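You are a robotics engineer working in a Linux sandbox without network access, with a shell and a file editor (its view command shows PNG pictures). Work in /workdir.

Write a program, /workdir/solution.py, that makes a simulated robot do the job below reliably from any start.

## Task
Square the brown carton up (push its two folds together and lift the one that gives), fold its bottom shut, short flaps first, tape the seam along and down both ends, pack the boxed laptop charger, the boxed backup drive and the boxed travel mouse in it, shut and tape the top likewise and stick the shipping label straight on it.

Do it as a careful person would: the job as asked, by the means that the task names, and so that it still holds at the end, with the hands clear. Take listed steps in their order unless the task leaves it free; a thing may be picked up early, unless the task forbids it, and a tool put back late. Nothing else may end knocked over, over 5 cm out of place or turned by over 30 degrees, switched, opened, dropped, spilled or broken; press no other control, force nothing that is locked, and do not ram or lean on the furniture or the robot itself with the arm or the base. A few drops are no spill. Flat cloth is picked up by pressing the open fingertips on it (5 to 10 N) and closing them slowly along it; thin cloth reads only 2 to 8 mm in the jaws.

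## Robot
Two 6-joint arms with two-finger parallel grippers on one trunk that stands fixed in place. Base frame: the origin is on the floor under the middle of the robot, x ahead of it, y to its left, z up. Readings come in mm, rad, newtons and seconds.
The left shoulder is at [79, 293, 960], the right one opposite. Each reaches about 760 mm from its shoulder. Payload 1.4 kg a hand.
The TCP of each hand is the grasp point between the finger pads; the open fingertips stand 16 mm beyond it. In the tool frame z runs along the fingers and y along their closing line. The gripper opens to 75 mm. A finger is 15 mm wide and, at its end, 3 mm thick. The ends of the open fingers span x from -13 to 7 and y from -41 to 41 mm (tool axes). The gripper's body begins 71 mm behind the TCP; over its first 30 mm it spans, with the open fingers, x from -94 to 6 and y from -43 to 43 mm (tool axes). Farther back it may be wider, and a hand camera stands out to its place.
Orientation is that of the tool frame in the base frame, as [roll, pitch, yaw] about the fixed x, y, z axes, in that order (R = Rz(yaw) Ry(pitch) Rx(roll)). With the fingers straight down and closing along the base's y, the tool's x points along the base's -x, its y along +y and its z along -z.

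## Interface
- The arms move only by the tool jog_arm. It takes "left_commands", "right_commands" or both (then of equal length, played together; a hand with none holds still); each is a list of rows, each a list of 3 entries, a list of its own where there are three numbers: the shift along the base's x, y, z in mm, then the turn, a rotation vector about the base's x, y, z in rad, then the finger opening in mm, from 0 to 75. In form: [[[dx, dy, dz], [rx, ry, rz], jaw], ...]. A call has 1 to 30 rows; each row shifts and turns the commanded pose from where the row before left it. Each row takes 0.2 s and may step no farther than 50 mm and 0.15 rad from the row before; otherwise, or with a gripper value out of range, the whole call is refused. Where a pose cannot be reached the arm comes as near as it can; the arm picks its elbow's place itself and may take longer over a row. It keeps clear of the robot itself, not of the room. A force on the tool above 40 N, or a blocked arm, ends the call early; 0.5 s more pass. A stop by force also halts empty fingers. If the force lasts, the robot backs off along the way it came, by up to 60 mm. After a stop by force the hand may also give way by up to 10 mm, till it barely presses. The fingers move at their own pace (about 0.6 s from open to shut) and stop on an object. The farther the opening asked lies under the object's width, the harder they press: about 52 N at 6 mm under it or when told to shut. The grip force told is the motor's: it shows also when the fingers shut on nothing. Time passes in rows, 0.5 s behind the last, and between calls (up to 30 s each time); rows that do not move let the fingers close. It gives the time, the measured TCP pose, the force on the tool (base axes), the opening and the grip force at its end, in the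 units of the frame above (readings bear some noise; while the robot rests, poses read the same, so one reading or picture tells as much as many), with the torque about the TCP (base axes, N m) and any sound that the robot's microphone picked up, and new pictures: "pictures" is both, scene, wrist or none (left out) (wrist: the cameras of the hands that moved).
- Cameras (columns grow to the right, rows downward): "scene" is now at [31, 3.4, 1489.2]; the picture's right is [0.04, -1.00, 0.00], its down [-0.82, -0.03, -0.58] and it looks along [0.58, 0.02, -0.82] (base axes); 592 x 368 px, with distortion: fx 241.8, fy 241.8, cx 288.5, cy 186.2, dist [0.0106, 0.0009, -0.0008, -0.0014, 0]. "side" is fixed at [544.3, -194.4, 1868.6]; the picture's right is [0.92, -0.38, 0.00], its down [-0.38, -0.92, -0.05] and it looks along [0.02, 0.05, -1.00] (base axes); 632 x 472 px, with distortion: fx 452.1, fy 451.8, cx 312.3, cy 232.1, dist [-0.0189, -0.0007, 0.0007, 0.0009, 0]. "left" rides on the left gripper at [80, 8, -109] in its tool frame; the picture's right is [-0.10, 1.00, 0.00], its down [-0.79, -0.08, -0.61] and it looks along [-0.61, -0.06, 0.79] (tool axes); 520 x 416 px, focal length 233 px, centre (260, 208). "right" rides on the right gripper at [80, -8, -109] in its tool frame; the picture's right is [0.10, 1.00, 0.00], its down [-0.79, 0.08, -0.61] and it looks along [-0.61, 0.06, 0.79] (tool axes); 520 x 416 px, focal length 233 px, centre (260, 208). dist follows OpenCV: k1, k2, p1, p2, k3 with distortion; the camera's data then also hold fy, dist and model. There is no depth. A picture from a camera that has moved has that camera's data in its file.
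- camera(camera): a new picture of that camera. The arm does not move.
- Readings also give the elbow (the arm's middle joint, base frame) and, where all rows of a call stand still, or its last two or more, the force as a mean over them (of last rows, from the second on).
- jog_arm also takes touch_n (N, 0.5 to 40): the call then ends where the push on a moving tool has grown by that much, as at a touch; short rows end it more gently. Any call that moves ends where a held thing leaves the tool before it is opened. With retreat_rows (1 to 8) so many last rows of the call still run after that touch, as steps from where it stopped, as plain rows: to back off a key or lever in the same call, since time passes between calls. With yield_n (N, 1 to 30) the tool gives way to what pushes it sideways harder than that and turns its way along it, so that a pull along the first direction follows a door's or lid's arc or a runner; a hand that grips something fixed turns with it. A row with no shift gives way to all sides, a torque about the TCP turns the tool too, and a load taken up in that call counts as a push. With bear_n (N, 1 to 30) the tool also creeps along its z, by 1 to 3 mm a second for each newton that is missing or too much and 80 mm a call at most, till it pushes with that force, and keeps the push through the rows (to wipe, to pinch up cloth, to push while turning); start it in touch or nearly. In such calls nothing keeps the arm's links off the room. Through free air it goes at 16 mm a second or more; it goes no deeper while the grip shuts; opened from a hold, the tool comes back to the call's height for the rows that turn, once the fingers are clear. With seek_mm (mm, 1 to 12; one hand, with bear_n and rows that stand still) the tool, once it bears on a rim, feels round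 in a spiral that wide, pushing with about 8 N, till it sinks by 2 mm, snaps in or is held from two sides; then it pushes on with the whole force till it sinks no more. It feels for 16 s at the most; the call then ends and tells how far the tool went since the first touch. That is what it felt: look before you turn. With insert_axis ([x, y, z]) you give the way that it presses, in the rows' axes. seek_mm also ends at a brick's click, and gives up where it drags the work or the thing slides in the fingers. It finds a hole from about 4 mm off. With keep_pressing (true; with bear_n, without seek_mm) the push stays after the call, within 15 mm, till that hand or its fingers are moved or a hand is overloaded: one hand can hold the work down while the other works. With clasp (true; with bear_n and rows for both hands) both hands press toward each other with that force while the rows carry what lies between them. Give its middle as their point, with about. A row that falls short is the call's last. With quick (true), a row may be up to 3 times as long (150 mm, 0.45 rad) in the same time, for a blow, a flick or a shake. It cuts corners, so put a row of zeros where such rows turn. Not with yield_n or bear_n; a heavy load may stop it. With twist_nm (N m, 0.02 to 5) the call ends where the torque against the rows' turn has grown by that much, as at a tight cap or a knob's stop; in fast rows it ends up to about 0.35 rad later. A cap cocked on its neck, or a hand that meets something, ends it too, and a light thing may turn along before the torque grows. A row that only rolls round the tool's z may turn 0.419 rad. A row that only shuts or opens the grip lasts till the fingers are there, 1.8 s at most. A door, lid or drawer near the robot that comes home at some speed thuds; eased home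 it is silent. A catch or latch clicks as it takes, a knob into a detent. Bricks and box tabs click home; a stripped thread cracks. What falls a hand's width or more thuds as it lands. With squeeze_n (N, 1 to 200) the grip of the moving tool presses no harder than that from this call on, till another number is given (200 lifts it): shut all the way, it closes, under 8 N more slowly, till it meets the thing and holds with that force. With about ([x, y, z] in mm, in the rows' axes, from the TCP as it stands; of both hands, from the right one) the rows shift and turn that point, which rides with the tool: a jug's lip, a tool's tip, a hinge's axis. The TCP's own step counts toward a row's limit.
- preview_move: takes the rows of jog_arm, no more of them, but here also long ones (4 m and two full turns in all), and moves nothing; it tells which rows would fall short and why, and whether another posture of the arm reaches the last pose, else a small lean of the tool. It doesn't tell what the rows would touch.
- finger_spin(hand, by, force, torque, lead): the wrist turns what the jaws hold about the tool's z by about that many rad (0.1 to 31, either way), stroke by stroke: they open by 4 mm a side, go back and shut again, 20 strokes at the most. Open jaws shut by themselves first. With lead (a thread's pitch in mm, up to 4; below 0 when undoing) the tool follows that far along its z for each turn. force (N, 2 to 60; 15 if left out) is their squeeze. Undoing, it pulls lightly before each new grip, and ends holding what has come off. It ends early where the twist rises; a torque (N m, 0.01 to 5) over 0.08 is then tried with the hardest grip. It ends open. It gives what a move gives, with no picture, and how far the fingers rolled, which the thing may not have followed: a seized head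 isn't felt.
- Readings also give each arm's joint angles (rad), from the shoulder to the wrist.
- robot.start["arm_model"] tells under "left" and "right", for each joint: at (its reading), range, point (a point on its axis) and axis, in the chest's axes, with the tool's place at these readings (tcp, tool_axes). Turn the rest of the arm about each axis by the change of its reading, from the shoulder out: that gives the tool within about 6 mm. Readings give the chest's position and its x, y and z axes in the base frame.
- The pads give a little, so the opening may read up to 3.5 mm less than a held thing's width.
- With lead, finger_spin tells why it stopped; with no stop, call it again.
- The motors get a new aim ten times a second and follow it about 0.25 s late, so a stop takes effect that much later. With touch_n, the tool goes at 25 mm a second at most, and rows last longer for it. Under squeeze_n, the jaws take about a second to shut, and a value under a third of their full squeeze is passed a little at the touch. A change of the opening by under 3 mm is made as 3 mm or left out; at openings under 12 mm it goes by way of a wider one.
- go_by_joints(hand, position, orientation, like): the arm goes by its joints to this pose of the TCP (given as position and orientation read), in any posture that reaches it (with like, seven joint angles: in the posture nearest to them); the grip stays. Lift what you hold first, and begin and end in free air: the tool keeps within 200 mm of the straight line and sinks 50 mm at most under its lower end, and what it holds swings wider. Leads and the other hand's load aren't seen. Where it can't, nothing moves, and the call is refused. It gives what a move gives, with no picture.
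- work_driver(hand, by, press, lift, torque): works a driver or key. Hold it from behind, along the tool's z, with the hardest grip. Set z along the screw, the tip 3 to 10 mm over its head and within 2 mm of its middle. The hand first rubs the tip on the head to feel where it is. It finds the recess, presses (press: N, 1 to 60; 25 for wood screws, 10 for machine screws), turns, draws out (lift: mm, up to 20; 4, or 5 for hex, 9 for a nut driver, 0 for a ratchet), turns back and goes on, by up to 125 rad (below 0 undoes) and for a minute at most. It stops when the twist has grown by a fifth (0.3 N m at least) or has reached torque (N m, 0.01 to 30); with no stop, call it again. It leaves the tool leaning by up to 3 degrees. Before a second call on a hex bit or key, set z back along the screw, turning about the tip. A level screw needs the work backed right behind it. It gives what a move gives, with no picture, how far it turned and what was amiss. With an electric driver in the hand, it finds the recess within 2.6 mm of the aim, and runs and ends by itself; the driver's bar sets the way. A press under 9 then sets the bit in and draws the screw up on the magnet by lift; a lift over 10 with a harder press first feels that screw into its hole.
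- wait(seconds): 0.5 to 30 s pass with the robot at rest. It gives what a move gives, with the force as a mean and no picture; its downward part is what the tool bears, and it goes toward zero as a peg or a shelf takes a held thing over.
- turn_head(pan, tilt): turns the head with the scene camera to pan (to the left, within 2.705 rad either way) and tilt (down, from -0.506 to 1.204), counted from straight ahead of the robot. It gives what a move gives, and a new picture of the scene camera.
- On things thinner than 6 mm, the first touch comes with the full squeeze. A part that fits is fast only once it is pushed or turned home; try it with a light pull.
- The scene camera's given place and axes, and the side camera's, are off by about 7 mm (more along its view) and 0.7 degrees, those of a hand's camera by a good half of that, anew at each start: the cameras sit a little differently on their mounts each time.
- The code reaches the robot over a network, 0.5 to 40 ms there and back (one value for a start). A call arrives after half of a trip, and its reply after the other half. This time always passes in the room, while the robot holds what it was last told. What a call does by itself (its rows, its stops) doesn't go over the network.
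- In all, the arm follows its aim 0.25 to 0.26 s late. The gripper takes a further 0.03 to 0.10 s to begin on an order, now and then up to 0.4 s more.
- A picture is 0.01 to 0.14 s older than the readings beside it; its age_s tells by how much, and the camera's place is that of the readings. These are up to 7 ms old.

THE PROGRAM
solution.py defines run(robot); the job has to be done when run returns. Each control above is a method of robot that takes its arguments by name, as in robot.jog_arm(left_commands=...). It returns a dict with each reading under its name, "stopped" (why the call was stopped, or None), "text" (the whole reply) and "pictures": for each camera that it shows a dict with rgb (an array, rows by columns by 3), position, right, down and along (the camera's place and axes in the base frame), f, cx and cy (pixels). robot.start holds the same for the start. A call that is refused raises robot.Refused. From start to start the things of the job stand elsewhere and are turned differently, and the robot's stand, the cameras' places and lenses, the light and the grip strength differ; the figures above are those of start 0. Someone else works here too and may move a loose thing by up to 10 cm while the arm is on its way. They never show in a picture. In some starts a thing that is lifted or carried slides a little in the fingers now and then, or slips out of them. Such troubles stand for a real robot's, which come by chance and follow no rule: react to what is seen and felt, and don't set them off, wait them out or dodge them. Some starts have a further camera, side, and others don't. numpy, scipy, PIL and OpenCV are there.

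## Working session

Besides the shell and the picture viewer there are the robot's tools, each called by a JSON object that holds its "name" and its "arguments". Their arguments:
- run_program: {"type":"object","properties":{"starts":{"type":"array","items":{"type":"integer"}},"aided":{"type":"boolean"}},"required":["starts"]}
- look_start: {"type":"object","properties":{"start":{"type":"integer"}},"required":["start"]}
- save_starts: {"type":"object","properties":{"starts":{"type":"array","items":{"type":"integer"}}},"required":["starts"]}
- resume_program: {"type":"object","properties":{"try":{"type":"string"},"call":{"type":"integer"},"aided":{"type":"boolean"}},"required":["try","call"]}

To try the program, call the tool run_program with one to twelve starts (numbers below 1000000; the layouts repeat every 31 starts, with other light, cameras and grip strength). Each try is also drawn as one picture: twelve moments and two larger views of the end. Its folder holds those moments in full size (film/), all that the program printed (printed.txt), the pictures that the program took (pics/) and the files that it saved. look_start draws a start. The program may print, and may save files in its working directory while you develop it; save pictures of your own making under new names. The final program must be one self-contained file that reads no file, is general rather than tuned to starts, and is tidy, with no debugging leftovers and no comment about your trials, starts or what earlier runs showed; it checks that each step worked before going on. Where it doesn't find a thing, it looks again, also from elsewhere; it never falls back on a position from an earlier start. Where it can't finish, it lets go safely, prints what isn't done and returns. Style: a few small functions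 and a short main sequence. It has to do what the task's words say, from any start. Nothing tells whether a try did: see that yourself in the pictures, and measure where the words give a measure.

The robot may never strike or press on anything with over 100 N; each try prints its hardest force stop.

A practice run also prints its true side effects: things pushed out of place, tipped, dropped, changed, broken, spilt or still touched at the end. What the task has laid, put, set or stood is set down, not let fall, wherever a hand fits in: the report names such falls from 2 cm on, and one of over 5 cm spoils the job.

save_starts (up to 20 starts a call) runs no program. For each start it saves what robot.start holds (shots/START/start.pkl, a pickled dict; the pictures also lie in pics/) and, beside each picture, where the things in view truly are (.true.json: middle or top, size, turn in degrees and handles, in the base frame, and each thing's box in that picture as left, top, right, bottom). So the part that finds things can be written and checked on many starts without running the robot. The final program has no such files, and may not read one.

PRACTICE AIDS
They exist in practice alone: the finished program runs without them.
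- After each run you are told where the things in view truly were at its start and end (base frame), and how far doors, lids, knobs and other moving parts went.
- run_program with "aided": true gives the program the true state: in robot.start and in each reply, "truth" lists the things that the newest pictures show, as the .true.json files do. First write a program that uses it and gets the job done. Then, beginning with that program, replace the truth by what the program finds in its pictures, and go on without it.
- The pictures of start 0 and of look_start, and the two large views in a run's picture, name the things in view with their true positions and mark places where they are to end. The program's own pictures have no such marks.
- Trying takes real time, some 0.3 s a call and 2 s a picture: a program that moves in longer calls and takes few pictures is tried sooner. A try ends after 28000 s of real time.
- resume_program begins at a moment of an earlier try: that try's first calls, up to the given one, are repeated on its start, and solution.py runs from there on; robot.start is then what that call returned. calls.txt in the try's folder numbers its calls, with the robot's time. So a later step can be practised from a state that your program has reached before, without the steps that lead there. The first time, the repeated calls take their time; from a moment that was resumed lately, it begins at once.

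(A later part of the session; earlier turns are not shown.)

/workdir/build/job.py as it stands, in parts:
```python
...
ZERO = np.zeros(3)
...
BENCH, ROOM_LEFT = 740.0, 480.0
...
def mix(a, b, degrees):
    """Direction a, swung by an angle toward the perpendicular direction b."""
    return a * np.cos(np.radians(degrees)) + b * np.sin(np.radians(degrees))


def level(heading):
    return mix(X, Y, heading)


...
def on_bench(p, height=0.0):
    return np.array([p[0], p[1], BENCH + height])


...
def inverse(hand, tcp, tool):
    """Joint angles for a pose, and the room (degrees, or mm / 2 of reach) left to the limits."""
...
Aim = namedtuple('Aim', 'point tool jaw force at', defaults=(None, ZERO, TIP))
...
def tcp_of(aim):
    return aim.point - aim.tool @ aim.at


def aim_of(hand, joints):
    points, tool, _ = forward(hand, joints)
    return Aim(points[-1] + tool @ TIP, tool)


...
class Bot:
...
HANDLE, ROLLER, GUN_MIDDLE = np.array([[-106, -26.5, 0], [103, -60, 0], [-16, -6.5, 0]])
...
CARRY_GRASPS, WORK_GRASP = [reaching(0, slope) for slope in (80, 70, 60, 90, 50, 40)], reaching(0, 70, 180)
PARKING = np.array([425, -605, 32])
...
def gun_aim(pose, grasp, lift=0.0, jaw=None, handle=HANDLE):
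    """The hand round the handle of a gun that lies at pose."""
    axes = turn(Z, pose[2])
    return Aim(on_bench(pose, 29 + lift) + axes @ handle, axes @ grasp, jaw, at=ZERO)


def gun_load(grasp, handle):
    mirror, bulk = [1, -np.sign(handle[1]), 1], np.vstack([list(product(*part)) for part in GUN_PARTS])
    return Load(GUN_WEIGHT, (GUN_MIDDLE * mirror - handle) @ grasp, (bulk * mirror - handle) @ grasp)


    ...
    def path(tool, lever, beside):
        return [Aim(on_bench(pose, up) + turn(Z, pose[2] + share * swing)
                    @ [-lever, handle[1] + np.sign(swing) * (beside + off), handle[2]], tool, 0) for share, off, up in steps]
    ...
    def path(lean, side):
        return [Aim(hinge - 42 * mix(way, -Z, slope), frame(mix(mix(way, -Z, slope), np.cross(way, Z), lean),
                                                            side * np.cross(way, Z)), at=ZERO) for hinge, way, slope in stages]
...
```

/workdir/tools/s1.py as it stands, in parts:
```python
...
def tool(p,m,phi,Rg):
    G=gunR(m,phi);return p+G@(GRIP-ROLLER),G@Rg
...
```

```bash
cd /workdir && for s in 52 55 60 62 64 67; do echo "== 149_$s"; grep -E "LOST|FAILED" runs/149_start$s/log.txt | cut -c1-150 | head -14; done; cat src/20_sight.py | sed -n 1,342p
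```

```text
== 149_52
== 149_55
LOST 1 18 stopped in row 7 (right hand): the held thing left the tool; the commanded pose is now the measured one
FAILED Trouble('the gun is not to be found') [('recover', 1147), ('seek', 1071)]
== 149_60
LOST 4 3 stopped in row 6 (right hand): the held thing left the tool; the commanded pose is now the measured one
== 149_62
LOST 1 12 stopped in row 5 (right hand): the held thing left the tool; the commanded pose is now the measured one
LOST 2 None the right hand finds no room
LOST 3 None the right hand finds no room
LOST 4 None the right hand finds no room
LOST 5 None the right hand finds no room
LOST 6 None the right hand finds no room
LOST 7 None the right hand finds no room
== 149_64
== 149_67
LOST 0 19 stopped in row 11 (right hand): the held thing left the tool; the commanded pose is now the measured one
LOST 2 10 stopped in row 28 (right hand): the held thing left the tool; the commanded pose is now the measured one
LOST 3 19 stopped in row 17 (right hand): the held thing left the tool; the commanded pose is now the measured one
FAILED Trouble('the gun is not to be found') [('recover', 1147), ('seek', 1071)]


# ---------------------------------------------------------------- estimating from pictures

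Solid = namedtuple('Solid', 'colour corners')
ARM_SIGMA = np.r_[[0.009] * 3, [0.035] * 3, 8, 4, 3, [4] * 3, [0.006] * 3]
HEAD_SIGMA = np.r_[[7] * 3, [0.012] * 3]
JITTER = np.r_[[0.0022] * 3, [0.0042] * 3]


class Belief:
    """All that is estimated (arm errors, camera mounts, things), as one Gaussian in named blocks."""

    def __init__(self):
        self.mean, self.cov, self.slots, self.shapes = np.zeros(0), np.zeros((0, 0)), {}, {}

    def __getitem__(self, name):
        return self.mean[self.slots[name]]

    def set(self, name, value, sigma, shape=None):
        self.drop(name)
        self.slots[name] = len(self.mean) + np.arange(len(sigma))
        self.mean = np.r_[self.mean, np.broadcast_to(value, len(sigma))]
        self.cov = np.pad(self.cov, (0, len(sigma)))
        self.loosen(name, sigma)
        if shape:
            self.shapes[name] = shape

    def loosen(self, name, sigma):
        self.cov[self.slots[name], self.slots[name]] += np.square(sigma)

    def drop(self, name):
        self.shapes.pop(name, None)
        gone = self.slots.pop(name, None)
        if gone is not None:
            self.mean = np.delete(self.mean, gone)
            self.cov = np.delete(np.delete(self.cov, gone, 0), gone, 1)
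            self.slots = {k: v - len(gone) * (v[0] > gone[0]) for k, v in self.slots.items()}

    def solids(self, name):
        return self.shapes[name](self[name])


class View:
    """A picture, its colour classes, and where its camera is believed to be."""

    def __init__(self, camera, picture, joints=None, mount=None):
        self.camera, self.joints, self.mount = camera, joints, mount
        self.rgb = cv2.GaussianBlur(np.asarray(picture['rgb'], np.float32), (0, 0), 0.8)
        self.focal = np.array([picture['f'], picture.get('fy', picture['f'])])
        self.centre = np.array([picture['cx'], picture['cy']])
        self.dist = picture.get('dist', np.zeros(5))
        self.told = camera_pose(picture)
        self.eye, self.axes = self.told
        self.masks, self.unhidden = {}, np.ones(self.rgb.shape[:2], bool)

    def place(self, belief, jitter=0.0):
        """Put the camera where it is believed; returns how it moves with its block and jitter."""
        block = belief[self.camera]
        if self.joints is None:
            self.eye, self.axes = self.told[0] + block[:3], rot(block[3:]) @ self.told[1]
            return np.eye(6), np.zeros((6, 6))
        points, tool, axes = true_arm(self.camera, self.joints + jitter, block)
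        self.eye = points[-1] + tool @ (self.mount[0] + block[9:12])
        self.axes = tool @ rot(block[12:]) @ self.mount[1]
        by_joint = np.vstack([np.cross(axes, self.eye - points[:6]).T, axes.T])
        return np.hstack([by_joint, np.eye(6, 3), np.kron(np.eye(2), tool)]), by_joint

    def project(self, points):
        local = (points - self.eye) @ self.axes
        xy = local[..., :2] / np.maximum(local[..., 2:], 1.0)
        k1, k2, p1, p2, k3 = self.dist
        r2 = np.minimum(np.square(xy).sum(-1, keepdims=True), 4)
        skew = np.array([p2, p1])
        xy = xy * (1 + r2 * (k1 + r2 * (k2 + r2 * k3)) + 2 * (xy @ skew)[..., None]) + r2 * skew
        return self.centre + self.focal * xy

    def sample(self, image, points):
        return read_at(image, self.project(points))

    def hide(self, centres, radii):
        """Leave out what some balls cover."""
        covered, depths = np.zeros(self.unhidden.shape, np.uint8), (centres - self.eye) @ self.axes[:, 2]
        for pixel, radius, depth in zip(self.project(centres), radii, depths):
            if depth > radius + 20:
                cv2.circle(covered, tuple(pixel.round().astype(int).tolist()), int(self.focal[0] * radius / depth + 2), 1, -1)
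        self.unhidden &= covered == 0

    def bench_colour(self):
        ground = self.sample(self.rgb, bench_grid(0, 10)[25:60, 25:125]).reshape(-1, 3)
        ground = ground[ground.min(1) > 40]
        low, high = np.percentile(ground.min(1), [75, 92])
        return np.median(ground[(ground.min(1) >= low) & (ground.min(1) <= high)], 0)

    def classify(self, bench_colour):
        """Sort the pixels by their colour relative to that of the bench top."""
        logs = np.log((self.rgb + 4) / (bench_colour + 4))
        red, blue, light = logs[..., 0] - logs[..., 1], logs[..., 2] - logs[..., 1], logs.mean(2)
        off_mat, off_roll = np.hypot(red + 0.385, blue + 0.07), red - 0.13 + 0.53 * blue
        masks = dict(
            mat=(off_mat < 0.08) & (light > -1.4),
            bench=(abs(red) < 0.09) & (abs(blue) < 0.12) & (light > -0.6),
            card=(np.hypot(red - 0.17, blue + 0.21) < 0.08) & (light > -1.8),
            blue=(blue > 0.2) & (red < -0.09),
            green=(red < -0.14) & (abs(blue - 0.39 * red - 0.07) < 0.09) & (off_mat > 0.06),
            orange=(red > 0.15) & (blue < -0.6 * red) & (off_roll > np.interp(blue, [-0.34, -0.3, 0], [-0.15, 0.02, -0.13]))
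            & ((red > 0.25) | (blue > -0.33)),
            red=(red > 0.55) & (blue > -0.25),
            dark=(light < -0.8) & (abs(red + 0.03) < 0.15) & (blue > -0.11) & (blue < 0.21),
            steel=(abs(red) < 0.1) & (blue > np.interp(light, [-0.7, -0.4], [-0.08, 0.035])),
            white=(light > -0.3) & (abs(red + 0.04) < 0.06) & (blue > 0.045))
        masks['orange'] |= (red > 0.09) & (light > -0.03) & (blue > -0.25) & (blue < 0.06)
        for colour in ('blue', 'green', 'orange'):
            masks[colour] = binary_fill_holes(masks[colour])
        masks['open'] = self.unhidden
        if self.joints is not None:
            blobs = cv2.connectedComponents(masks['dark'].astype(np.uint8))[1]
            hand = (blobs == np.bincount(blobs[-60:].ravel(), masks['dark'][-60:].ravel()).argmax())
            masks['open'] = self.unhidden & (cv2.dilate(hand.astype(np.uint8), np.ones((5, 5))) == 0)
        self.masks = {name: (mask & masks['open']).astype(np.float32) for name, mask in masks.items()}

    def beside(self, colour):
        """What may lie next to the outline of a solid of this colour."""
        if colour in ('mat', 'white'):
            return self.masks['bench' if colour == 'mat' else 'dark']
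        return self.masks['open'] * (1 - self.masks[colour]) * (1 - self.masks['dark'])


def camera_pose(picture):
    u, _, vt = np.linalg.svd(np.column_stack([picture[k] for k in ('right', 'down', 'along')]))
    return np.array(picture['position'], float), u @ vt


def read_at(image, pixels):
    return cv2.remap(image, pixels.astype(np.float32), None, cv2.INTER_LINEAR)


def bench_grid(height, step):
    x, y = np.meshgrid(np.arange(100, 850, step), np.arange(-850, 550, step), indexing='ij')
    return np.dstack([x, y, np.full(x.shape, BENCH + height)])


def prism(colour, outline, rise):
    """A convex solid: an outline and the same outline shifted by rise."""
    return Solid(colour, np.vstack([outline, np.asarray(outline) + rise]))


def slab(colour, middle, half_a, half_b, rise):
    return prism(colour, middle + np.array([half_a + half_b, half_b - half_a,
                                            -half_a - half_b, half_a - half_b]), rise)


def faces(solid):
    """Outward normals and offsets of a solid's sides, then of its two ends."""
    first, second = np.split(solid.corners, 2)
    along = np.roll(first, -1, 0) - first
    normals = np.vstack([np.cross(along, second - first), [np.cross(along[0], along[1])] * 2])
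    on_face = np.vstack([first, first[:1], second[:1]])
    normals *= (np.sign((normals * (on_face - solid.corners.mean(0))).sum(1))
                / np.linalg.norm(normals, axis=1))[:, None]
    return normals, (normals * on_face).sum(1)


def ray_depth(solid, eye, rays):
    """How far rays from the eye go before they meet the solid (inf where they miss it)."""
    normals, offsets = faces(solid)
    rate = rays @ normals.T + 1e-12
    depth = (offsets - normals @ eye) / rate
    enter, leave = np.where(rate < 0, depth, 0).max(1), np.where(rate > 0, depth, np.inf).min(1)
    return np.where(enter < leave, enter, np.inf)


def outline_edges(solid, eye):
    """Index pairs of the corners between which the solid's outline runs."""
    normals, offsets = faces(solid)
    seen = normals @ eye > offsets
    n = len(seen) - 2
    return [pair for k in range(n) for pair, other in (
        ((k, (k + 1) % n), n), ((n + k, n + (k + 1) % n), n + 1), ((k, n + k), (k - 1) % n))
        if seen[k] != seen[other]]


def outline_points(view, solids, others):
    """Points on the visible outline: solid index, corner weights, outward direction, edge number."""
    corners = np.vstack([solid.corners for solid in solids])
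    rows, first = [], 0
    for index, solid in enumerate(solids):
        for i, j in outline_edges(solid, view.eye):
            a, b = solid.corners[i], solid.corners[j]
            count = int(np.linalg.norm(b - a) / 7 + 0.5)
            if count:
                out = unit(np.cross(a - view.eye, b - view.eye))
                out *= np.sign(out @ (a - solid.corners.mean(0)))
                rows += [(index, first + i, first + j, (k + 0.5) / count, *out) for k in range(count)]
        first += len(solid.corners)
    rows = np.array(rows)
    index, i, j = rows[:, :3].astype(int).T
    weights = np.eye(first)[i] * (1 - rows[:, 3:4]) + np.eye(first)[j] * rows[:, 3:4]
    rays = weights @ corners - view.eye
    pixels = view.project(weights @ corners)
    keep = (rays @ view.axes[:, 2] > 40) & (pixels > 4).all(1)
    keep &= (pixels < np.array(view.rgb.shape[1::-1]) - 5).all(1)
    rays += rows[:, 4:] * (rays @ view.axes[:, 2:]) * 3 / view.focal[0]
    colours = np.array([solid.colour for solid in solids])[index]
    for solid in solids + others:
        depth = ray_depth(solid, view.eye, rays)
        keep &= (depth > 0.995) & (np.isinf(depth) | (colours != solid.colour))
    return colours[keep], weights[keep], rows[keep, 4:], (i * first + j)[keep]


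Match = namedtuple('Match', 'name weights pixels normals trust expected')


def match_outline(view, belief, name, reach):
    """Search across the thing's expected outline, up to reach pixels, for its colour's border."""
    solids = belief.solids(name)
    others = [solid for other in belief.shapes if other != name for solid in belief.solids(other)]
    colours, weights, outward, edge = outline_points(view, solids, others)
    if not len(edge):
        return Match(name, weights, np.zeros((0, 2)), np.zeros((0, 2)), np.zeros(0), 0)
    pixels = view.project(weights @ np.vstack([solid.corners for solid in solids]))
    normals = outward @ view.axes[:, :2]
    normals /= np.linalg.norm(normals, axis=1)[:, None]
    steps = np.arange(-reach - 3, reach + 3.1, 0.5)
    lines = pixels[:, None] + steps[:, None] * normals[:, None]
    rgb = read_at(view.rgb, lines)
    slope = np.linalg.norm(rgb[:, 7:-5] - rgb[:, 5:-7], axis=2)
    score = np.zeros_like(slope)
    for colour in set(colours):
        border = read_at(view.masks[colour], lines)[:, :-12] * read_at(view.beside(colour), lines)[:, 12:]
        score[colours == colour] = (border * slope)[colours == colour]
    row, peak = np.arange(len(edge)), score.argmax(1).clip(1, score.shape[1] - 2)
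    before, top, after = (slope[row, peak + k] for k in (-1, 0, 1))
    found = (score[row, peak] > 5) & (top >= before) & (top >= after)
    shift = steps[peak + 6] + 0.25 * (before - after) / np.minimum(before - 2 * top + after, -1e-3)
    crowd = np.bincount(edge, found)[edge]
    return Match(name, weights[found], (pixels + shift[:, None] * normals)[found], normals[found],
                 1 / (0.3 + 0.12 * crowd[found]), len(edge))


def corner_slopes(belief, name):
    """A thing's corners and their derivatives by its parameters."""
    def corners(values):
        return np.vstack([solid.corners for solid in belief.shapes[name](values)])
    here = corners(belief[name])
    return here, np.dstack([(corners(belief[name] + step) - here) / 1e-3
                            for step in 1e-3 * np.eye(len(belief[name]))])


def misfit(view, belief, key, matches, shapes):
    """The matched points' distances from the outlines (pixels), and their Jacobian."""
    by_block, by_jitter = view.place(belief, belief[key])
    errors, jacobians = [], []
    for match in matches:
        corners, slopes = shapes[match.name]
        points = match.weights @ corners
        local = (points - view.eye) @ view.axes
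        across = match.normals * view.focal / local[:, 2:]
        by_point = np.c_[across, -(across * local[:, :2]).sum(1) / local[:, 2]] @ view.axes.T
        by_camera = np.c_[-by_point, np.cross(by_point, points - view.eye)]
        jacobian = np.zeros((len(points), len(belief.mean)))
        jacobian[:, belief.slots[view.camera]] = by_camera @ by_block
        jacobian[:, belief.slots[key]] = by_camera @ by_jitter
        jacobian[:, belief.slots[match.name]] = np.einsum(
            'nk,nkp->np', by_point, np.tensordot(match.weights, slopes, 1))
        errors.append(((view.project(points) - match.pixels) * match.normals).sum(1))
        jacobians.append(jacobian)
    return np.hstack(errors), np.vstack(jacobians)


def refine(belief, views, reaches, names=None, rough=False):
    """Fit the belief to the views; returns for each thing the share of its outline that fits."""
    names = names or list(belief.shapes)
    for key in range(len(views)):
        belief.set(key, 0, JITTER)
    prior, prior_info = belief.mean.copy(), np.linalg.inv(belief.cov)
    for reach in reaches:
        matches = []
        for key, view in enumerate(views):
            view.place(belief, belief[key])
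            matches.append([match_outline(view, belief, name, reach) for name in names])
        for _ in range(3):
            shapes = {name: corner_slopes(belief, name) for name in names}
            info, pull, fits = prior_info.copy(), prior_info @ (belief.mean - prior), []
            for key, view in enumerate(views):
                errors, jacobian = misfit(view, belief, key, matches[key], shapes)
                weight = np.hstack([m.trust for m in matches[key]]) / (1 + (errors / (reach / 4)) ** 2)
                weight /= max(1, reach / 4) ** 2
                info += jacobian.T @ (jacobian * weight[:, None])
                pull += jacobian.T @ (errors * weight)
                fits += np.split(abs(errors) < 1.5, np.cumsum([len(m.trust) for m in matches[key]])[:-1])
            belief.mean -= np.linalg.solve(info, pull)
    if not rough:
        belief.cov = np.linalg.inv(info)
    for key in range(len(views)):
        belief.drop(key)
    good = np.reshape([fit.sum() for fit in fits], (len(views), -1)).sum(0)
    expected = np.array([[m.expected for m in row] for row in matches]).sum(0)
    return dict(zip(names, good / (expected + 3)))


def top_view(views, colours, heights):
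    """For each place on the bench, the share of the pictures that show these colours over it at both heights."""
    grids = [bench_grid(height - BENCH, 5) for height in heights]
    votes, voters = 0, 0.3
    for view in views:
        rays, mask = grids[1] - view.eye, np.max([view.masks[colour] for colour in colours], 0)
        good = (rays @ view.axes[:, 2] > 50) & (-rays[..., 2] > 0.35 * np.linalg.norm(rays, axis=2))
        good = good * np.min([view.sample(view.masks['open'], grid) for grid in grids], 0)
        votes = votes + good * np.min([view.sample(mask, grid) for grid in grids], 0)
        voters = voters + good
    return (votes / voters).astype(np.float32)


def parts_of(solids):
    """The corners of a thing's parts: of its solids that share a colour and a level."""
    return [(colour, np.vstack([solid.corners for solid in group])) for (colour, _), group in
            groupby(solids, lambda solid: (solid.colour, solid.corners[:, 2].mean() // 20))]


def search(views, shape, turns, hint=(0, 0, 0), taken=()):
    """Slide and turn a shape's top view over the bench; returns its best [x, y, turn] and score.

    Poses near the hint are favoured, and those near the places that are taken left out.
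    """
    parts, best, places = parts_of(shape(ZERO)), (None, -np.inf), bench_grid(0, 5)[..., :2]
    vacant = np.prod([np.linalg.norm(places - place[:2], axis=2) > radius for place, radius in taken], 0)
    maps = [top_view(views, [colour for colour, _ in parts[k:]], np.percentile(corners[:, 2], [25, 75]))
            for k, (_, corners) in enumerate(parts)]
    half = int(max(np.hypot(*corners[:, :2].T).max() for _, corners in parts) / 5) + 6
    for angle in turns:
        score = vacant
        for seen, (_, corners) in zip(maps, parts_of(shape([0, 0, angle]))):
            hull = cv2.convexHull(np.round((corners[:, 1::-1] / 5 + half) * 8).astype(np.int32))
            stamp = cv2.fillConvexPoly(np.zeros((2 * half + 1,) * 2, np.float32), hull, 1.0, shift=3)
            rim = cv2.dilate(stamp, np.ones((7, 7))) - stamp
            match = cv2.filter2D(seen, -1, (stamp - rim) / stamp.sum(), borderType=cv2.BORDER_CONSTANT)
            score = score * np.maximum(match, 0) ** (1 / len(parts))
        score += 0.12 * (np.linalg.norm(places - hint[:2], axis=2) < 12) * (abs(wrap(angle - hint[2], 180)) < 9)
        if score.max() > best[1]:
            best = np.r_[places.reshape(-1, 2)[score.argmax()], angle], score.max()
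    return best
```

```bash
cd /workdir && grep -n -B14 -A16 "TROUBLE stopped in row 5" runs/148_start60/log.txt | cut -c1-200; sed -n 120,200p tools/kit.py; cat src/68_turn.py
```

```text
274-run_tape:1959 561 r [ 541 -270  859] e [-5 -1 -3] [0 1 0] F [ 3 -2 -2] g22 
275-bear_down:1912 563 l [ 425 -133  905] e [-3  1 -4] [1 0 0] F [ 2  0 27] g43 
276-   # -126.5 -47.0 miss [ 3 -5 -3] [0 0 0] [0 0 0] [-3  1 -4]
277-   # -126.5 -47.0 miss [1 0 3] [-2  3  2] [0 0 0] [ 2 -2 -4]
278-   # -120.5 -47.0 miss [ 0  1 -1] [0 3 0] [0 0 0] [-6  1 -3]
279-   # -120.5 -47.0 miss [4 1 0] [0 2 0] [0 0 0] [-4  0 -4]
280-   # -120.5 -38.5 miss [ 2  1 -4] [0 1 0] [3 0 0] [-6  1 -6]
281-   # -120.5 -30.0 miss [1 0 0] [0 1 3] [4 0 0] [-6  0 -6]
282-   # -120.5 -21.5 miss [0 1 1] [0 1 3] [5 0 0] [-7  0 -6]
283-   # -120.5 -13.0 miss [1 0 2] [0 0 2] [5 0 0] [-4  0 -6]
284-   # -120.5 -13.0 miss [-2  0  0] [0 0 1] [6 0 0] [-7  1 -4]
285-   # heard ['rip', 'rip']
286-   ~ heard: snap, thud
287-   ? stopped in row 5 (right hand): the held thing left the tool; the commanded pose is now the measured one
288:  TROUBLE stopped in row 5 (right hand): the held thing left the tool; the commanded pose is now the measured  [] [array([ 597, -300, 1125])]
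289-withdraw:1610 575 l [ 428 -135  916] e [ 1 -1 -9] [0 0 0] F [-1  1  5] g43 
290-withdraw:1611 577 l [ 399 -103  963] e [ -5   5 -19] [2 1 0] F [ 3 -2  1] g42 
291-go:938 582 l [ 435  308 1316] e [ -5   8 -22] [0 3 1] F [1 0 0] g42 
292-   # ANCHOR left [ -5.1   7.9 -21.9]
293-take_gun_:1952 588 r [ 565 -285  981] e [4 0 2] [ 0 -1 -1] F [-2  1 -2] g0 
294-put_gun_b:1945 590 r [ 568 -503 1145] e [-2 -1  0] [-1  0 -1] F [ 1 -1  0] g0 
295-put_gun_b:1946 597 r [ 352 -683  893] e [3 1 4] [ 0 -1  1] F [-2  3  0] g0 
296-lay_gun:1201 598 r [ 351 -681  817] e [2 3 3] [0 0 1] F [1 0 1] g0 
297-lay_gun:1202 600 r [ 350 -683  776] e [1 1 6] [0 0 1] F [0 0 1] g0 
298-lay_gun:1204 601 r [ 350 -683  773] e [1 1 4] [0 0 1] F [-1  2  0] g0 
299-lay_gun:1205 603 r [ 349 -682  770] e [0 2 1] [0 0 0] F [0 0 0] g60 
300-lay_gun:1207 605 r [ 350 -683  852] e [ 1  0 -2] [0 0 0] F [ 0  0 -1] g60 
301-FAILED Trouble('stopped in row 5 (right hand): the held thing left the tool; the commanded pose is now the measured one') [('steps', 145), ('tape_seam', 1985), ('run_tape', 1963), ('to', 1863), ('
302-   >  [ 402 -218  861] yaw -49.0 tilt 90   
    f=sorted(glob.glob('/workdir/runs/%s*/mark_*.pkl'%run),key=lambda f:float(f.split('mark_')[1][:-4]))[name];d,n,T,pos=pickle.load(open(f,'rb'))
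    b=Dev.__new__(Dev);b.__dict__.update(d);b.loads={h:Load(*l) for h,l in b.loads.items()};b.adrift=set();fix(b);b.robot=DryRobot(b);b.robot.truth=T;b.reply=b.robot.reply();b.show=b.mark=lambda *a:None;b.snap=lambda c:None;b.miss=lambda:''
    BOT[:]=[];job.refine=lambda bel,v,r,names=None,rough=False:dict.fromkeys(bel.shapes,.6);job.stands=lambda *a:False;b.follow=lambda h,aims:(b.move(10,**{h:aims}),ZERO)[1]
    os.chdir('/tmp');open('log.txt','w');return b
def why(hand,aim,jaw,walls,other=None):
    c,room=job.balls(hand,aim,jaw);R=job.RADII;o=[(2*room,'room%s'%I(np.degrees(inverse(hand,tcp_of(aim),aim.tool)[0])))]
    nm=lambda i:str(I(job.HAND_BALLS[i,:3])) if i<len(job.HAND_BALLS) else 'arm%d'%(i-len(job.HAND_BALLS))
    for k,(n,off,t) in enumerate(walls+job.FURNITURE):
        g=(c@n.T-off).max(1)-R;g=(g+2)/job.FROM_TIP if t else g;o.append((g.min(),'%s~w%d%s'%(nm(g.argmin()),k-len(walls),'t'*int(t))))
    if other is not None:
        G=cdist(c,other[0])-job.BERTHS-job.BERTHS[:,None];i,j=np.unravel_index(G.argmin(),G.shape);o.append((G.min(),nm(i)+'~other'+nm(j)))
    return min(o)
def explain(limit=8):
    "make choose print what binds"
    old=job.choose
    def choose(bot,hand,plans,scenes,beside=(None,),enough=25,needed=0,spare=0):
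        p=old(bot,hand,plans,scenes,beside,enough,-99,spare);mate=other_hand(hand);jaw=bot.jaws[hand];r=[]
        for k,(a,w,o) in enumerate(zip(p,cycle(scenes),cycle(beside))):
            jaw=jaw if a.jaw is None else a.jaw;e=why(hand,a,jaw,w,o and job.balls(mate,o,bot.jaws[mate] if o.jaw is None else o.jaw))
            if e[0]<limit:r.append('%d:%.0f %s'%(k,*e))
        print('  ',traceback.extract_stack()[-2].name,hand,describe(p[-1].tool),r);return p
    job.choose=choose

def steps(b,first=0,last=99):
    for k,(w,f) in list(enumerate(STEPS))[first:last+1]:
        f(b)
        if k==0 and b.robot.truth: pin(b)
        b.show('done %d'%k);b.mark('%d %s'%(k,w))


# ---------------------------------------------------------------- turning the carton over

AXLE_HEIGHT, AXLE_OFF, CLASP = 100.0, 50.0, 12.0


def foremost(tool, direction):
    """The corner of the shut fingertips that leads in a direction."""
    return TIP + np.clip(tool.T @ direction * 5, -1, 1) * [10, 3, 0]


def roll_over(bot, place):
    """Lift the carton between two fingertips on its ends, so that it swings onto its far wall; tells whether it has."""
    pose, solids = bot.belief['carton'], bot.belief.solids('carton')
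    along, around = level(pose[2]), obstacles(bot, ['carton'])
    axle, lying = on_bench(pose, AXLE_HEIGHT) + AXLE_OFF * level(pose[2] + 90), SHORT / 2 + BOARD + AXLE_OFF
    heights = AXLE_HEIGHT + np.array([0, 5, 12, 24, 36, 48, 58, 66, 70, 60, 45, lying - AXLE_HEIGHT])
    middles = [on_bench(axle + share * (on_bench(place) - axle), height) for share, height in zip(np.linspace(0, 1, 12), heights)]
    scenes = [around + [(normals @ spin.T, offsets - normals @ axle + normals @ spin.T @ middle, True)
                        for normals, offsets in map(faces, solids)]
              for middle, angle in zip(middles, (0, 2, 6, 12, 20, 30, 45, 65, 80, 90, 90, 90)) for spin in [turn(along, angle)]]

    def pivots(hand):
        inward = -SIDE[hand] * along
        for tool in sorted((tool for tool in TOOLS if inward @ tool[:, 2] > 0.4), key=lambda tool: -inward @ tool[:, 2]):
            yield [Aim(middle - (LONG / 2 + BOARD + off) * inward, tool, 0, at=foremost(tool, inward))
                   for middle, off in zip(middles + middles[::11], [0] * 12 + [26] * 2)]
    paths = {hand: choose(bot, hand, pivots(hand), scenes + scenes[::11], enough=12)[:12] for hand in HANDS}
    leads = dict.fromkeys(HANDS, ZERO)

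    def both(step, off=0, push=0):
        return {hand: aims[step]._replace(point=aims[step].point + leads[hand] + off * SIDE[hand] * along,
                                          force=-push * SIDE[hand] * along) for hand, aims in paths.items()}
    for hand, aim in both(0, 26).items():
        go(bot, hand, aim)
    for step, off, push in [(0, 16, 0), (0, 8, 0), (0, 0, 0), (0, 0, CLASP / 2)] + [(k, 0, CLASP) for k in range(12)]:
        bot.move(6, **both(step, off, push))
        misses = {hand: bot.where(hand, aims[step].at).point - aims[step].point for hand, aims in paths.items()}
        leads = {hand: leads[hand] - 0.6 * (miss - (miss @ along) * along) for hand, miss in misses.items()}
        bot.note('clasp', step, *[np.round(np.array([along, np.cross(along, Z), Z]) @ v).astype(int) for v in (*misses.values(), *leads.values())])
        if step in (4, 6, 8, 10, 11): bot.show()  # DEV
        if push and (misses['right'] - misses['left']) @ along > 22:
            bot.note('RETRY slipped at', step)
            break
    bot.move(**both(step))
    bot.move(10, **both(step, 26))
    if step > 5:
        bot.belief.set('carton', [*middles[step][:2], pose[2]], [1, 1, 1], lying_shape)
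    watch_carton(bot, np.pad([12, 12, 6], (0, len(bot.belief['carton']) - 3)))
    return step > 5


def lying_shape(pose):
    """The carton on its far wall, about the axle that it swung on; its top flaps point along v."""
    origin, u, v = placed(pose)
    half = (UPSIDE_DOWN + BOARD) / 2
    return [slab('card', origin + (AXLE_HEIGHT - half) * v, (LONG / 2 + BOARD) * u, half * v, (SHORT + 2 * BOARD) * Z)]


def turn_over(bot):
    """Turn the carton onto its taped bottom, in two quarter turns."""
    place = work_place(bot)
    if not any(roll_over(bot, place) for _ in range(3)):
        raise Trouble('the carton slips from the fingertips')
    bot.mark('lying')
    origin, _, v = placed(bot.belief['carton'])
    tip_up(bot, origin + (AXLE_HEIGHT - FLAP) * v + (SHORT + 1.5 * BOARD) * Z, -v, place, UPRIGHT)
    watch_carton(bot, [15, 15, 8, 1, 5, 5, 5, 10])
```

```bash
cd /workdir && grep -E "bring_gun|grip_gun|lay_gun|put_gun|take_gun|run_tape|MARK" runs/148_start63/log.txt | cut -c1-150 | sed -n 1,60p
```

```text
MARK 0 find the things call 61 t 132.9
grip_gun:1192 141 r [ 421 -516  813] e [-2  0  4] [0 1 0] F [0 0 1] g60 
grip_gun:1193 143 r [ 423 -517  772] e [ 0 -1  3] [0 0 0] F [-1  0  2] g60 
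grip_gun:1194 144 r [ 420 -515  769] e [-3  1  0] [0 1 0] F [0 0 2] g22 
lay_gun:1201 150 r [ 348 -683  819] e [-1  0  5] [0 0 0] F [ 0  2 -4] g22 
lay_gun:1202 152 r [ 350 -685  775] e [ 0 -1  5] [0 0 0] F [ 0  0 -3] g22 
lay_gun:1204 153 r [ 350 -686  772] e [ 1 -2  3] [0 0 0] F [-1  2  0] g22 
lay_gun:1205 154 r [ 349 -686  772] e [ 0 -2  3] [0 0 0] F [-1  1  0] g60 
lay_gun:1207 156 r [ 348 -684  848] e [-1 -1 -6] [0 0 0] F [0 0 0] g60 
MARK 1 square the carton up call 152 t 284.6
MARK 2 stand it bottom up call 174 t 331.7
MARK 3 fold the short bottom flaps call 248 t 426.3
MARK 4 fold the long bottom flaps call 302 t 508.8
grip_gun:1192 518 r [ 343 -686  812] e [-4  1  3] [0 0 0] F [1 0 1] g60 
grip_gun:1193 520 r [ 345 -686  773] e [-3  1  4] [0 0 0] F [0 0 0] g60 
grip_gun:1194 522 r [ 345 -686  772] e [-2  1  3] [0 0 0] F [ 0 -1  2] g22 
grip_gun:1192 558 r [ 344 -709  814] e [-2 -1  5] [0 1 0] F [-1  1  0] g60 
grip_gun:1193 561 r [ 344 -709  773] e [-2 -1  4] [0 0 0] F [0 0 0] g60 
grip_gun:1194 563 r [ 344 -708  771] e [-2  0  2] [0 0 0] F [0 0 1] g22 
lay_gun:1201 566 r [ 348 -684  818] e [-2  0  4] [0 0 0] F [ 0  0 -4] g22 
lay_gun:1202 568 r [ 349 -685  773] e [-1 -2  3] [0 0 0] F [ 0  0 -4] g22 
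lay_gun:1204 569 r [ 347 -685  770] e [-2 -1  1] [0 0 0] F [ 1 -1  1] g22 
lay_gun:1205 571 r [ 349 -686  771] e [ 0 -3  2] [-1  0  0] F [-1  1  1] g60 
lay_gun:1207 572 r [ 348 -684  849] e [-1 -1 -5] [0 0 0] F [ 1  0 -1] g60 
grip_gun:1192 582 r [ 347 -683  812] e [-2  1  3] [0 0 1] F [0 0 0] g60 
grip_gun:1193 584 r [ 347 -682  770] e [-2  2  1] [0 1 0] F [0 1 0] g60 
grip_gun:1194 586 r [ 348 -682  769] e [-1  2  0] [0 1 0] F [0 0 1] g22 
bring_gun:1932 590 r [ 349 -684  885] e [ 0  0 -4] [0 0 0] F [ 0  0 -5] g22 
bring_gun:1934 596 r [ 571 -506 1139] e [-1 -2 -6] [ 1  1 -1] F [ 0  0 -4] g22 
bring_gun:1935 598 r [ 577 -299  939] e [0 2 0] [0 0 0] F [ 2 -1 -4] g22 
run_tape:1959 602 r [ 548 -269  859] e [-2  1 -2] [0 1 0] F [ 3 -1 -3] g22 
take_gun_:1952 693 r [ 567 -290  984] e [ 3 -3  5] [ 0 -1 -1] F [-3  2 -7] g22 
put_gun_b:1945 695 r [ 571 -502 1145] e [-1  3 -1] [-1  0  0] F [-1 -1 -4] g22 
put_gun_b:1946 702 r [ 353 -684  895] e [ 4 -1  6] [-1 -2  1] F [ 0  1 -4] g22 
lay_gun:1201 703 r [ 351 -681  821] e [2 3 7] [ 0 -1  0] F [ 0  0 -4] g22 
lay_gun:1202 705 r [ 352 -683  776] e [2 1 6] [ 0 -1  0] F [-1  1 -3] g22 
lay_gun:1204 706 r [ 351 -683  772] e [2 1 3] [ 0 -1  0] F [-1 -1  0] g22 
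lay_gun:1205 708 r [ 349 -683  771] e [-1  0  2] [0 0 0] F [0 0 0] g60 
lay_gun:1207 710 r [ 349 -685  851] e [ 0 -1 -3] [0 0 0] F [ 0  1 -1] g60 
MARK 5 tape the bottom call 443 t 728.2
MARK lying call 483 t 792.5
MARK 6 turn the carton over call 505 t 834.9
MARK 7 pack it call 637 t 1077.6
MARK 8 fold the short top flaps call 711 t 1174.5
MARK 9 fold the long top flaps call 765 t 1256.7
grip_gun:1192 1266 r [ 353 -680  808] e [-3  2 -1] [0 0 0] F [1 0 1] g60 
grip_gun:1193 1268 r [ 356 -681  769] e [0 1 0] [0 0 1] F [0 0 0] g60 
grip_gun:1194 1270 r [ 354 -680  766] e [-2  2 -3] [0 0 0] F [0 0 1] g22 
bring_gun:1932 1274 r [ 356 -679  884] e [ 0  2 -5] [0 0 0] F [ 0 -1 -4] g22 
bring_gun:1934 1281 r [ 583 -500 1065] e [-1 -3 -8] [ 1  1 -1] F [ 1 -1 -4] g22 
bring_gun:1935 1283 r [ 584 -291  862] e [-1  2 -4] [0 1 0] F [ 1  0 -4] g22 
run_tape:1959 1287 r [ 556 -265  784] e [ 0 -3 -6] [0 1 0] F [ 3 -1 -5] g22 
take_gun_:1952 1376 r [ 574 -284  908] e [ 4 -6  2] [ 0 -1 -1] F [ 1  0 -4] g22 
put_gun_b:1945 1377 r [ 579 -499 1072] e [-2 -1 -1] [-1  1 -1] F [-3  2 -5] g22 
put_gun_b:1946 1385 r [ 351 -684  891] e [ 1 -1  2] [ 0 -2  0] F [ 1  0 -3] g22 
lay_gun:1201 1387 r [ 351 -682  819] e [2 1 5] [ 0 -1  0] F [-1  1 -3] g22 
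lay_gun:1202 1389 r [ 349 -683  774] e [0 1 4] [ 0 -1  0] F [-1  0 -3] g22 
lay_gun:1204 1390 r [ 346 -684  768] e [-3  0 -1] [0 0 0] F [-1  1  0] g22 
lay_gun:1205 1391 r [ 348 -684  767] e [-1 -1 -2] [0 0 0] F [-1  2  0] g60 
lay_gun:1207 1393 r [ 348 -683  846] e [-1  1 -8] [0 0 0] F [ 0  0 -1] g60 
```

```bash
cd /workdir && cat > /tmp/p1.py <<'EOF'
import sys; sys.path.insert(0,'/workdir/tools')
from kit import *
np.set_printoptions(precision=0,suppress=True,linewidth=200)
bulk=gun_load(WORK_GRASP,HANDLE).bulk
def upright(nose,head,up=30,tilt=0):
    ahead=level(head);x,y=mix(-Z,ahead,tilt),mix(-ahead,-Z,tilt)
    return Aim(on_bench(nose,up+12),np.column_stack([x,y,np.cross(x,y)])@WORK_GRASP,None,ZERO,WORK_GRASP.T@(ROLLER-HANDLE))
def show(a):
    q,m=inverse('right',tcp_of(a),a.tool);G=a.tool@WORK_GRASP.T;t=tcp_of(a)
    print('tcp',t,'q',np.degrees(q),'room %d'%m,'u',(100*G[:,0]),'w',100*G[:,2],'low %d'%((t+bulk@a.tool.T)[:,2].min()-BENCH),'com',t+G@(GUN_MIDDLE-HANDLE)-BENCH*Z)
a=gun_aim(PARKING,WORK_GRASP,30);show(a)
for b in (upright((450,-520),70),upright((500,-450),90),upright((570,-300),132)):
    print();q0,q1=[inverse('right',tcp_of(x),x.tool)[0] for x in (a,b)]
    for s in np.linspace(0,1,7):
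        c=aim_of('right',q0+s*(q1-q0));low=(tcp_of(c)+bulk@c.tool.T)[:,2].min()-BENCH
        show(c._replace(point=c.point+(30-low)*Z))
print('nose toward robot')
for p in ((330,-520,180),(350,-520,150),(350,-560,150),(350,-560,180),(400,-500,180),(400,-500,-150),(380,-480,120),(400,-520,100),(400,-520,-100),(400,-520,-120)):
    print(p,end=' ');show(gun_aim(np.array(p),WORK_GRASP,0))
EOF
python3 /tmp/p1.py; grep -h "edge" runs/148_start*/log.txt | cut -c1-30
```

```text
tcp [ 349. -684.  799.] q [-65.  59.  64.  60.  70.  83.] room 24 u [85. 53. -0.] w [ -0.   0. 100.] low 29 com [ 415. -619.   59.]

tcp [ 349. -684.  800.] q [-65.  59.  64.  60.  70.  83.] room 23 u [85. 53.  0.] w [ -0.  -0. 100.] low 30 com [ 415. -619.   60.]
tcp [ 376. -668.  841.] q [-61.  48.  73.  49.  70.  68.] room 34 u [64. 76. -9.] w [-16.  24.  96.] low 30 com [ 420. -588.   87.]
tcp [ 399. -649.  895.] q [-56.  37.  81.  41.  71.  53.] room 43 u [ 41.  87. -28.] w [-35.  43.  84.] low 30 com [ 418. -566.  121.]
tcp [ 416. -628.  950.] q [-52.  26.  87.  33.  71.  38.] room 51 u [ 18.  84. -52.] w [-55.  53.  65.] low 30 com [ 416. -556.  152.]
tcp [ 429. -605.  992.] q [-48.  16.  96.  23.  71.  23.] room 63 u [  3.  65. -76.] w [-72.  54.  44.] low 30 com [ 418. -557.  174.]
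tcp [ 437. -579. 1009.] q [-44.   6. 109.   7.  71.   8.] room 65 u [ -3.  36. -93.] w [-86.  47.  21.] low 30 com [ 424. -564.  179.]
tcp [ 439. -551.  994.] q [-40.   0. 128. -17.  72.  -7.] room 46 u [  -0.   -0. -100.] w [-94.  34.  -0.] low 30 com [ 432. -570.  164.]

tcp [ 349. -684.  800.] q [-65.  59.  64.  60.  70.  83.] room 23 u [85. 53.  0.] w [ -0.  -0. 100.] low 30 com [ 415. -619.   60.]
tcp [ 389. -660.  835.] q [-59.  50.  73.  48.  69.  67.] room 33 u [61. 79. -6.] w [-19.  22.  96.] low 30 com [ 429. -577.   84.]
tcp [ 423. -630.  888.] q [-54.  40.  79.  40.  67.  51.] room 41 u [ 33.  91. -23.] w [-42.  36.  83.] low 30 com [ 436. -545.  117.]
tcp [ 451. -598.  945.] q [-48.  30.  84.  34.  65.  35.] room 47 u [  7.  88. -48.] w [-65.  41.  64.] low 30 com [ 442. -524.  150.]
tcp [ 474. -562.  990.] q [-43.  20.  91.  25.  64.  20.] room 56 u [ -9.  68. -73.] w [-84.  35.  42.] low 30 com [ 455. -515.  173.]
tcp [ 490. -525. 1009.] q [-37.  12. 103.  10.  62.   4.] room 60 u [-12.  36. -93.] w [-96.  20.  20.] low 30 com [ 475. -510.  179.]
tcp [ 500. -483.  994.] q [-32.   7. 121. -14.  61. -12.] room 54 u [  -0.    0. -100.] w [-100.   -0.    0.] low 30 com [ 500. -503.  164.]

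tcp [ 349. -684.  800.] q [-65.  59.  64.  60.  70.  83.] room 23 u [85. 53.  0.] w [ -0.  -0. 100.] low 30 com [ 415. -619.   60.]
tcp [ 414. -641.  823.] q [-57.  54.  69.  50.  65.  64.] room 29 u [53. 85.  0.] w [-25.  16.  95.] low 30 com [ 446. -555.   77.]
tcp [ 467. -589.  871.] q [-48.  47.  72.  44.  59.  46.] room 32 u [ 14.  98. -14.] w [-53.  19.  82.] low 30 com [ 463. -500.  107.]
tcp [ 512. -531.  931.] q [-40.  40.  72.  41.  54.  27.] room 32 u [-21.  89. -39.] w [-78.   9.  62.] low 30 com [ 481. -459.  142.]
tcp [ 548. -468.  984.] q [-32.  35.  71.  37.  48.   9.] room 31 u [-38.  63. -68.] w [-91. -12.  39.] low 30 com [ 511. -427.  170.]
tcp [ 576. -400. 1009.] q [-24.  30.  77.  27.  43. -10.] room 38 u [-30.  29. -91.] w [-90. -40.  17.] low 30 com [ 555. -392.  180.]
tcp [ 592. -325.  994.] q [-16.  27.  91.   6.  37. -28.] room 35 u [  -0.    0. -100.] w [-74. -67.  -0.] low 30 com [ 606. -340.  164.]
nose toward robot
(330, -520, 180) tcp [ 436. -494.  769.] q [-22.  83.  24.  92.  97. -21.] room -3 u [-100.    0.   -0.] w [  0.  -0. 100.] low -1 com [ 346. -514.   29.]
(350, -520, 150) tcp [ 455. -550.  769.] q [-32.  83.  23.  94.  91.  -2.] room -27 u [-87.  50.  -0.] w [ -0.  -0. 100.] low -1 com [ 367. -522.   29.]
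(350, -560, 150) tcp [ 455. -590.  769.] q [-35.  83.  23.  94.  92.  -5.] room -38 u [-87.  50.  -0.] w [ -0.  -0. 100.] low -1 com [ 367. -562.   29.]
(350, -560, 180) tcp [ 456. -534.  769.] q [-25.  83.  24.  92.  98. -24.] room -16 u [-100.    0.   -0.] w [  0.  -0. 100.] low -1 com [ 366. -554.   29.]
(400, -500, 180) tcp [ 506. -474.  769.] q [-18.  83.  23.  93.  96. -17.] room -29 u [-100.    0.   -0.] w [  0.  -0. 100.] low -1 com [ 416. -494.   29.]
(400, -500, -150) tcp [ 479. -424.  769.] q [ -8.  79.  32.  85. 102. -37.] room 2 u [-87. -50.  -0.] w [  0.  -0. 100.] low -1 com [ 411. -486.   29.]
(380, -480, 120) tcp [ 456. -559.  769.] q [-38.  83.  23.  92.  83.  21.] room -25 u [-50.  87.  -0.] w [ -0.  -0. 100.] low -1 com [ 394. -491.   29.]
(400, -520, 100) tcp [ 445. -620.  769.] q [-46.  83.  23.  91.  79.  32.] room -32 u [-17.  98.  -0.] w [  0.  -0. 100.] low -1 com [ 409. -535.   29.]
(400, -520, -100) tcp [ 392. -411.  769.] q [ -2.  38. 113.  32. 110. -82.] room 36 u [-17. -98.  -0.] w [  0.   0. 100.] low -1 com [ 396. -503.   29.]
(400, -520, -120) tcp [ 430. -415.  769.] q [ -4.  51.  88.  51. 108. -63.] room 37 u [-50. -87.  -0.] w [  0.  -0. 100.] low -1 com [ 402. -503.   29.]
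   # edge 0 314 errs  ch [-4.8
   # edge -4 370 errs  ch [-2.
   # edge -2 332 errs  ch [-2.
   # edge 0 319 errs  ch [1.1 
   # edge 0 299 errs  ch [10. 
   # edge 0 284 errs  ch [-0.2
   # edge 0 284 errs  ch [-3.1
   # edge 0 239 errs  ch [-3.4
   # edge 0 299 errs  ch [ 9.5
   # edge -44 186 errs  ch [-2
```

```bash
cd /workdir && cat /tmp/t3.py; ls runs/149_start55/pics | tail -30 | tr '\n' ' '; echo; ls runs/149_start67/pics | tail -30 | tr '\n' ' '; tail -12 runs/149_start55/log.txt | cut -c1-200; ls runs/149_start55; cat src/61_slide.py | head -50
```

```text
import sys; sys.path.insert(0,'/workdir/tools')
from kit import *
import json
from PIL import Image
def load(run,mark,pics):
    f=sorted(glob.glob('/workdir/runs/%s/mark_*.pkl'%mark),key=lambda f:float(f.split('mark_')[1][:-4]))[-1];d,n,T,pos=pickle.load(open(f,'rb'))
    B=d['belief'];views=[]
    for p in pics:
        c=p.split('_')[1]
        j=json.load(open('/workdir/runs/%s/pics/%s.json'%(run,p)));j['rgb']=np.array(Image.open('/workdir/runs/%s/pics/%s.png'%(run,p)).convert('RGB'))
        if c=='scene': v=View(c,j)
        else:
            eye,axes=camera_pose(j);m=d['mounts'][c];tool=axes@m[1].T;q=inverse(c,eye-tool@m[0],tool)[0];v=View(c,j,q,m)
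        v.place(B);v.classify(d['bench_colours'][c]);v.raw=j['rgb'];views.append(v)
    return B,views
def draw(B,views,names,scale=2,box=None):
    out=[]
    for v in views:
        v.place(B);im=cv2.resize(v.raw,None,fx=scale,fy=scale,interpolation=cv2.INTER_CUBIC)
        for name in names:
            for s in B.solids(name):
                for i,k in outline_edges(s,v.eye):
                    P=np.linspace(s.corners[i],s.corners[k],20);P=P[(P-v.eye)@v.axes[:,2]>30]
                    if len(P)>1: cv2.polylines(im,[(scale*(v.project(P)+.5)-.5).round().astype(np.int32)],False,(0,255,255))
        c=(scale*v.project(on_bench(B[names[0]],20))).astype(int);x0=int(np.clip(c[0]-330,0,im.shape[1]-660));y0=int(np.clip(c[1]-200,0,im.shape[0]-400));out.append(im[y0:y0+400,x0:x0+660])
    Image.fromarray(np.hstack(out)).save('/tmp/o.png')
if __name__=='__main__':
    B,views=load('137_start52','136_start52',['877_scene','880_right','884_right'])
    def flipped(pose):
        origin,u,v=placed(pose);ring=np.array([mix(u,v,a) for a in range(0,360,20)])
        return [prism('orange',origin+4*Z+54*ring,50*Z),slab('red',origin-127*u+26.5*v+14*Z,64*u,10.5*v,30*Z)]
    for vs in (views[:1],views[:2],views):
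        print(search(vs,gun_shape,range(-180,180,6)),search(vs,flipped,range(-180,180,6)))
    p,s=search(views[:2],flipped,range(-180,180,6));B.set('gun',p,[10,10,6],flipped)
    print(refine(B,views,(14,9,6,4),['mat','gun']),B['gun'])
    draw(B,views,['gun'])
149_scene.json 149_scene.png 152_right.json 152_right.png 157_right.json 157_right.png 161_right.json 161_right.png 166_right.json 166_right.png 171_right.json 171_right.png 175_right.json 175_right.png 181_scene.json 181_scene.png 184_right.json 184_right.png 189_right.json 189_right.png 193_right.json 193_right.png 198_right.json 198_right.png 202_right.json 202_right.png 207_right.json 207_right.png 209_side.json 209_side.png 
295_scene.json 295_scene.png 298_right.json 298_right.png 302_right.json 302_right.png 307_right.json 307_right.png 311_right.json 311_right.png 315_right.json 315_right.png 320_right.json 320_right.png 325_scene.json 325_scene.png 328_right.json 328_right.png 332_right.json 332_right.png 336_right.json 336_right.png 341_right.json 341_right.png 345_right.json 345_right.png 349_right.json 349_right.png 352_side.json 352_side.png go:938 354 r [ 439 -301 1335] e [-1 -1 -3] [0 1 0] F [-1  0  0] g75 
   # find gun [ 460. -700.  126.] 0.23 1
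   # ease right 25 (73, 55, 0)
go:938 361 r [441  26 961] e [3 1 2] [ 0 -1 -1] F [ 0 -1  1] g75 
go:938 366 r [ 440 -298 1334] e [ 0  2 -4] [-1  1  1] F [1 0 1] g75 
   # find gun [ 460. -700.  126.] 0.23 1
   # ease right 25 (-26, 55, 0)
go:938 374 r [ 174 -540  961] e [ 0 -3  2] [ 0  0 -1] F [ 0 -1  2] g75 
go:938 380 r [ 441 -301 1334] e [ 1 -1 -3] [-1  1  0] F [ 0  0 -1] g75 
   # find gun [ 460. -700.  126.] 0.22 1
FAILED Trouble('the gun is not to be found') [('recover', 1147), ('seek', 1071)]
   >  [ 487 -119  742] yaw -90.0 tilt 0   
calls.txt
film
film.png
log.txt
mark_132.3.pkl
pics
printed.txt
solution.py


# ---------------------------------------------------------------- sliding the flat carton within reach

FLAT_PLACES = np.array([[450, -128, -91], [445, -150, -92], [438, -172, -93], [408, -112, -106]])
FLAT_HALF, GYRATION = ((LONG + SHORT) / 2 + 2, WALL / 2 + FLAP), 115.0


def flat_middle(pose):
    return on_bench(pose) + SHORT / 2 * level(pose[2])


def astray(pose, goal):
    """How far the flat carton is from a goal; too near counts more, since there is no room to push it away."""
    miss = flat_middle(pose) - flat_middle(goal)
    return np.linalg.norm(np.r_[miss, 3.5 * wrap(pose[2] - goal[2])]) + 3 * max(0, -12 - miss[0])


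def slid(pose, side, lever, distance):
    """The flat carton's pose once it has been pushed on one of its sides, off the middle by a lever."""
    spin = -np.degrees(lever * distance / GYRATION ** 2)
    middle = flat_middle(pose) + distance * np.sinc(spin / 360) * level(pose[2] + 90 * side + spin / 2)
    return np.r_[(middle - SHORT / 2 * level(pose[2] + spin))[:2], pose[2] + spin]


def stroke_paths(hand, pose, side, lever, distance):
    """Ways for the fingertips, open or shut, to skim over the bench and push the flat carton's edge."""
    inward, along = level(pose[2] + 90 * side), level(pose[2] + 90 * side + 90)
    edge = flat_middle(pose) - FLAT_HALF[side % 2] * inward + lever * along
    poses = [slid(pose, side, lever, share * distance) for share in (0, 0.33, 0.67, 1)]
    straight = heading_of(edge - shoulder(hand))
    hands = [(tool, 75) for tool in straddling(along, (90, 105, 80, 120, 60, 130, 50))]
    hands += [(reaching(straight + off, slope, roll), 0) for slope in (85, 65, 45) for off in (0, 35, -35) for roll in (0, 90, -90)]
    for tool, jaw in hands:
        if tool[:, 0] @ inward > -0.4 or tool[:, 2] @ inward > -0.1:
            touch = Aim(edge + 3.5 * Z, tool, jaw, at=foremost(tool, 0.3 * inward - Z))
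            clear = [touch._replace(point=touch.point - back * inward + up * Z) for back, up in ((36, 50), (36, 7), (22, 0))]
            yield clear + [carried(touch, pose, there) for there in poses] + [carried(clear[0], pose, poses[-1])]


def plan_stroke(bot, goal):
    """The hand and its aims for the best push that is free to be made."""
    pose, walls = bot.belief['carton'], obstacles(bot, ['carton'])
    pushes = [(side, share * (FLAT_HALF[1 - side % 2] - 48), distance) for side in range(4)
              for share in np.linspace(-1, 1, 9) for distance in (12, 20, 32, 48, 70)]
    for push in sorted(pushes, key=lambda push: astray(slid(pose, *push), goal))[:80]:
        swept = edge_points(solid for share in (0.5, 1) for solid in flat_shape(slid(pose, *push[:2], share * push[2])))
        for hand in HANDS[::-1] if clearance(swept, walls) > 8 else ():
            aims, least = best_of(stroke_paths(hand, pose, *push), lambda aims: (ease(hand, aim, aim.jaw, walls) for aim in aims), 9)
            if least > 4:
```

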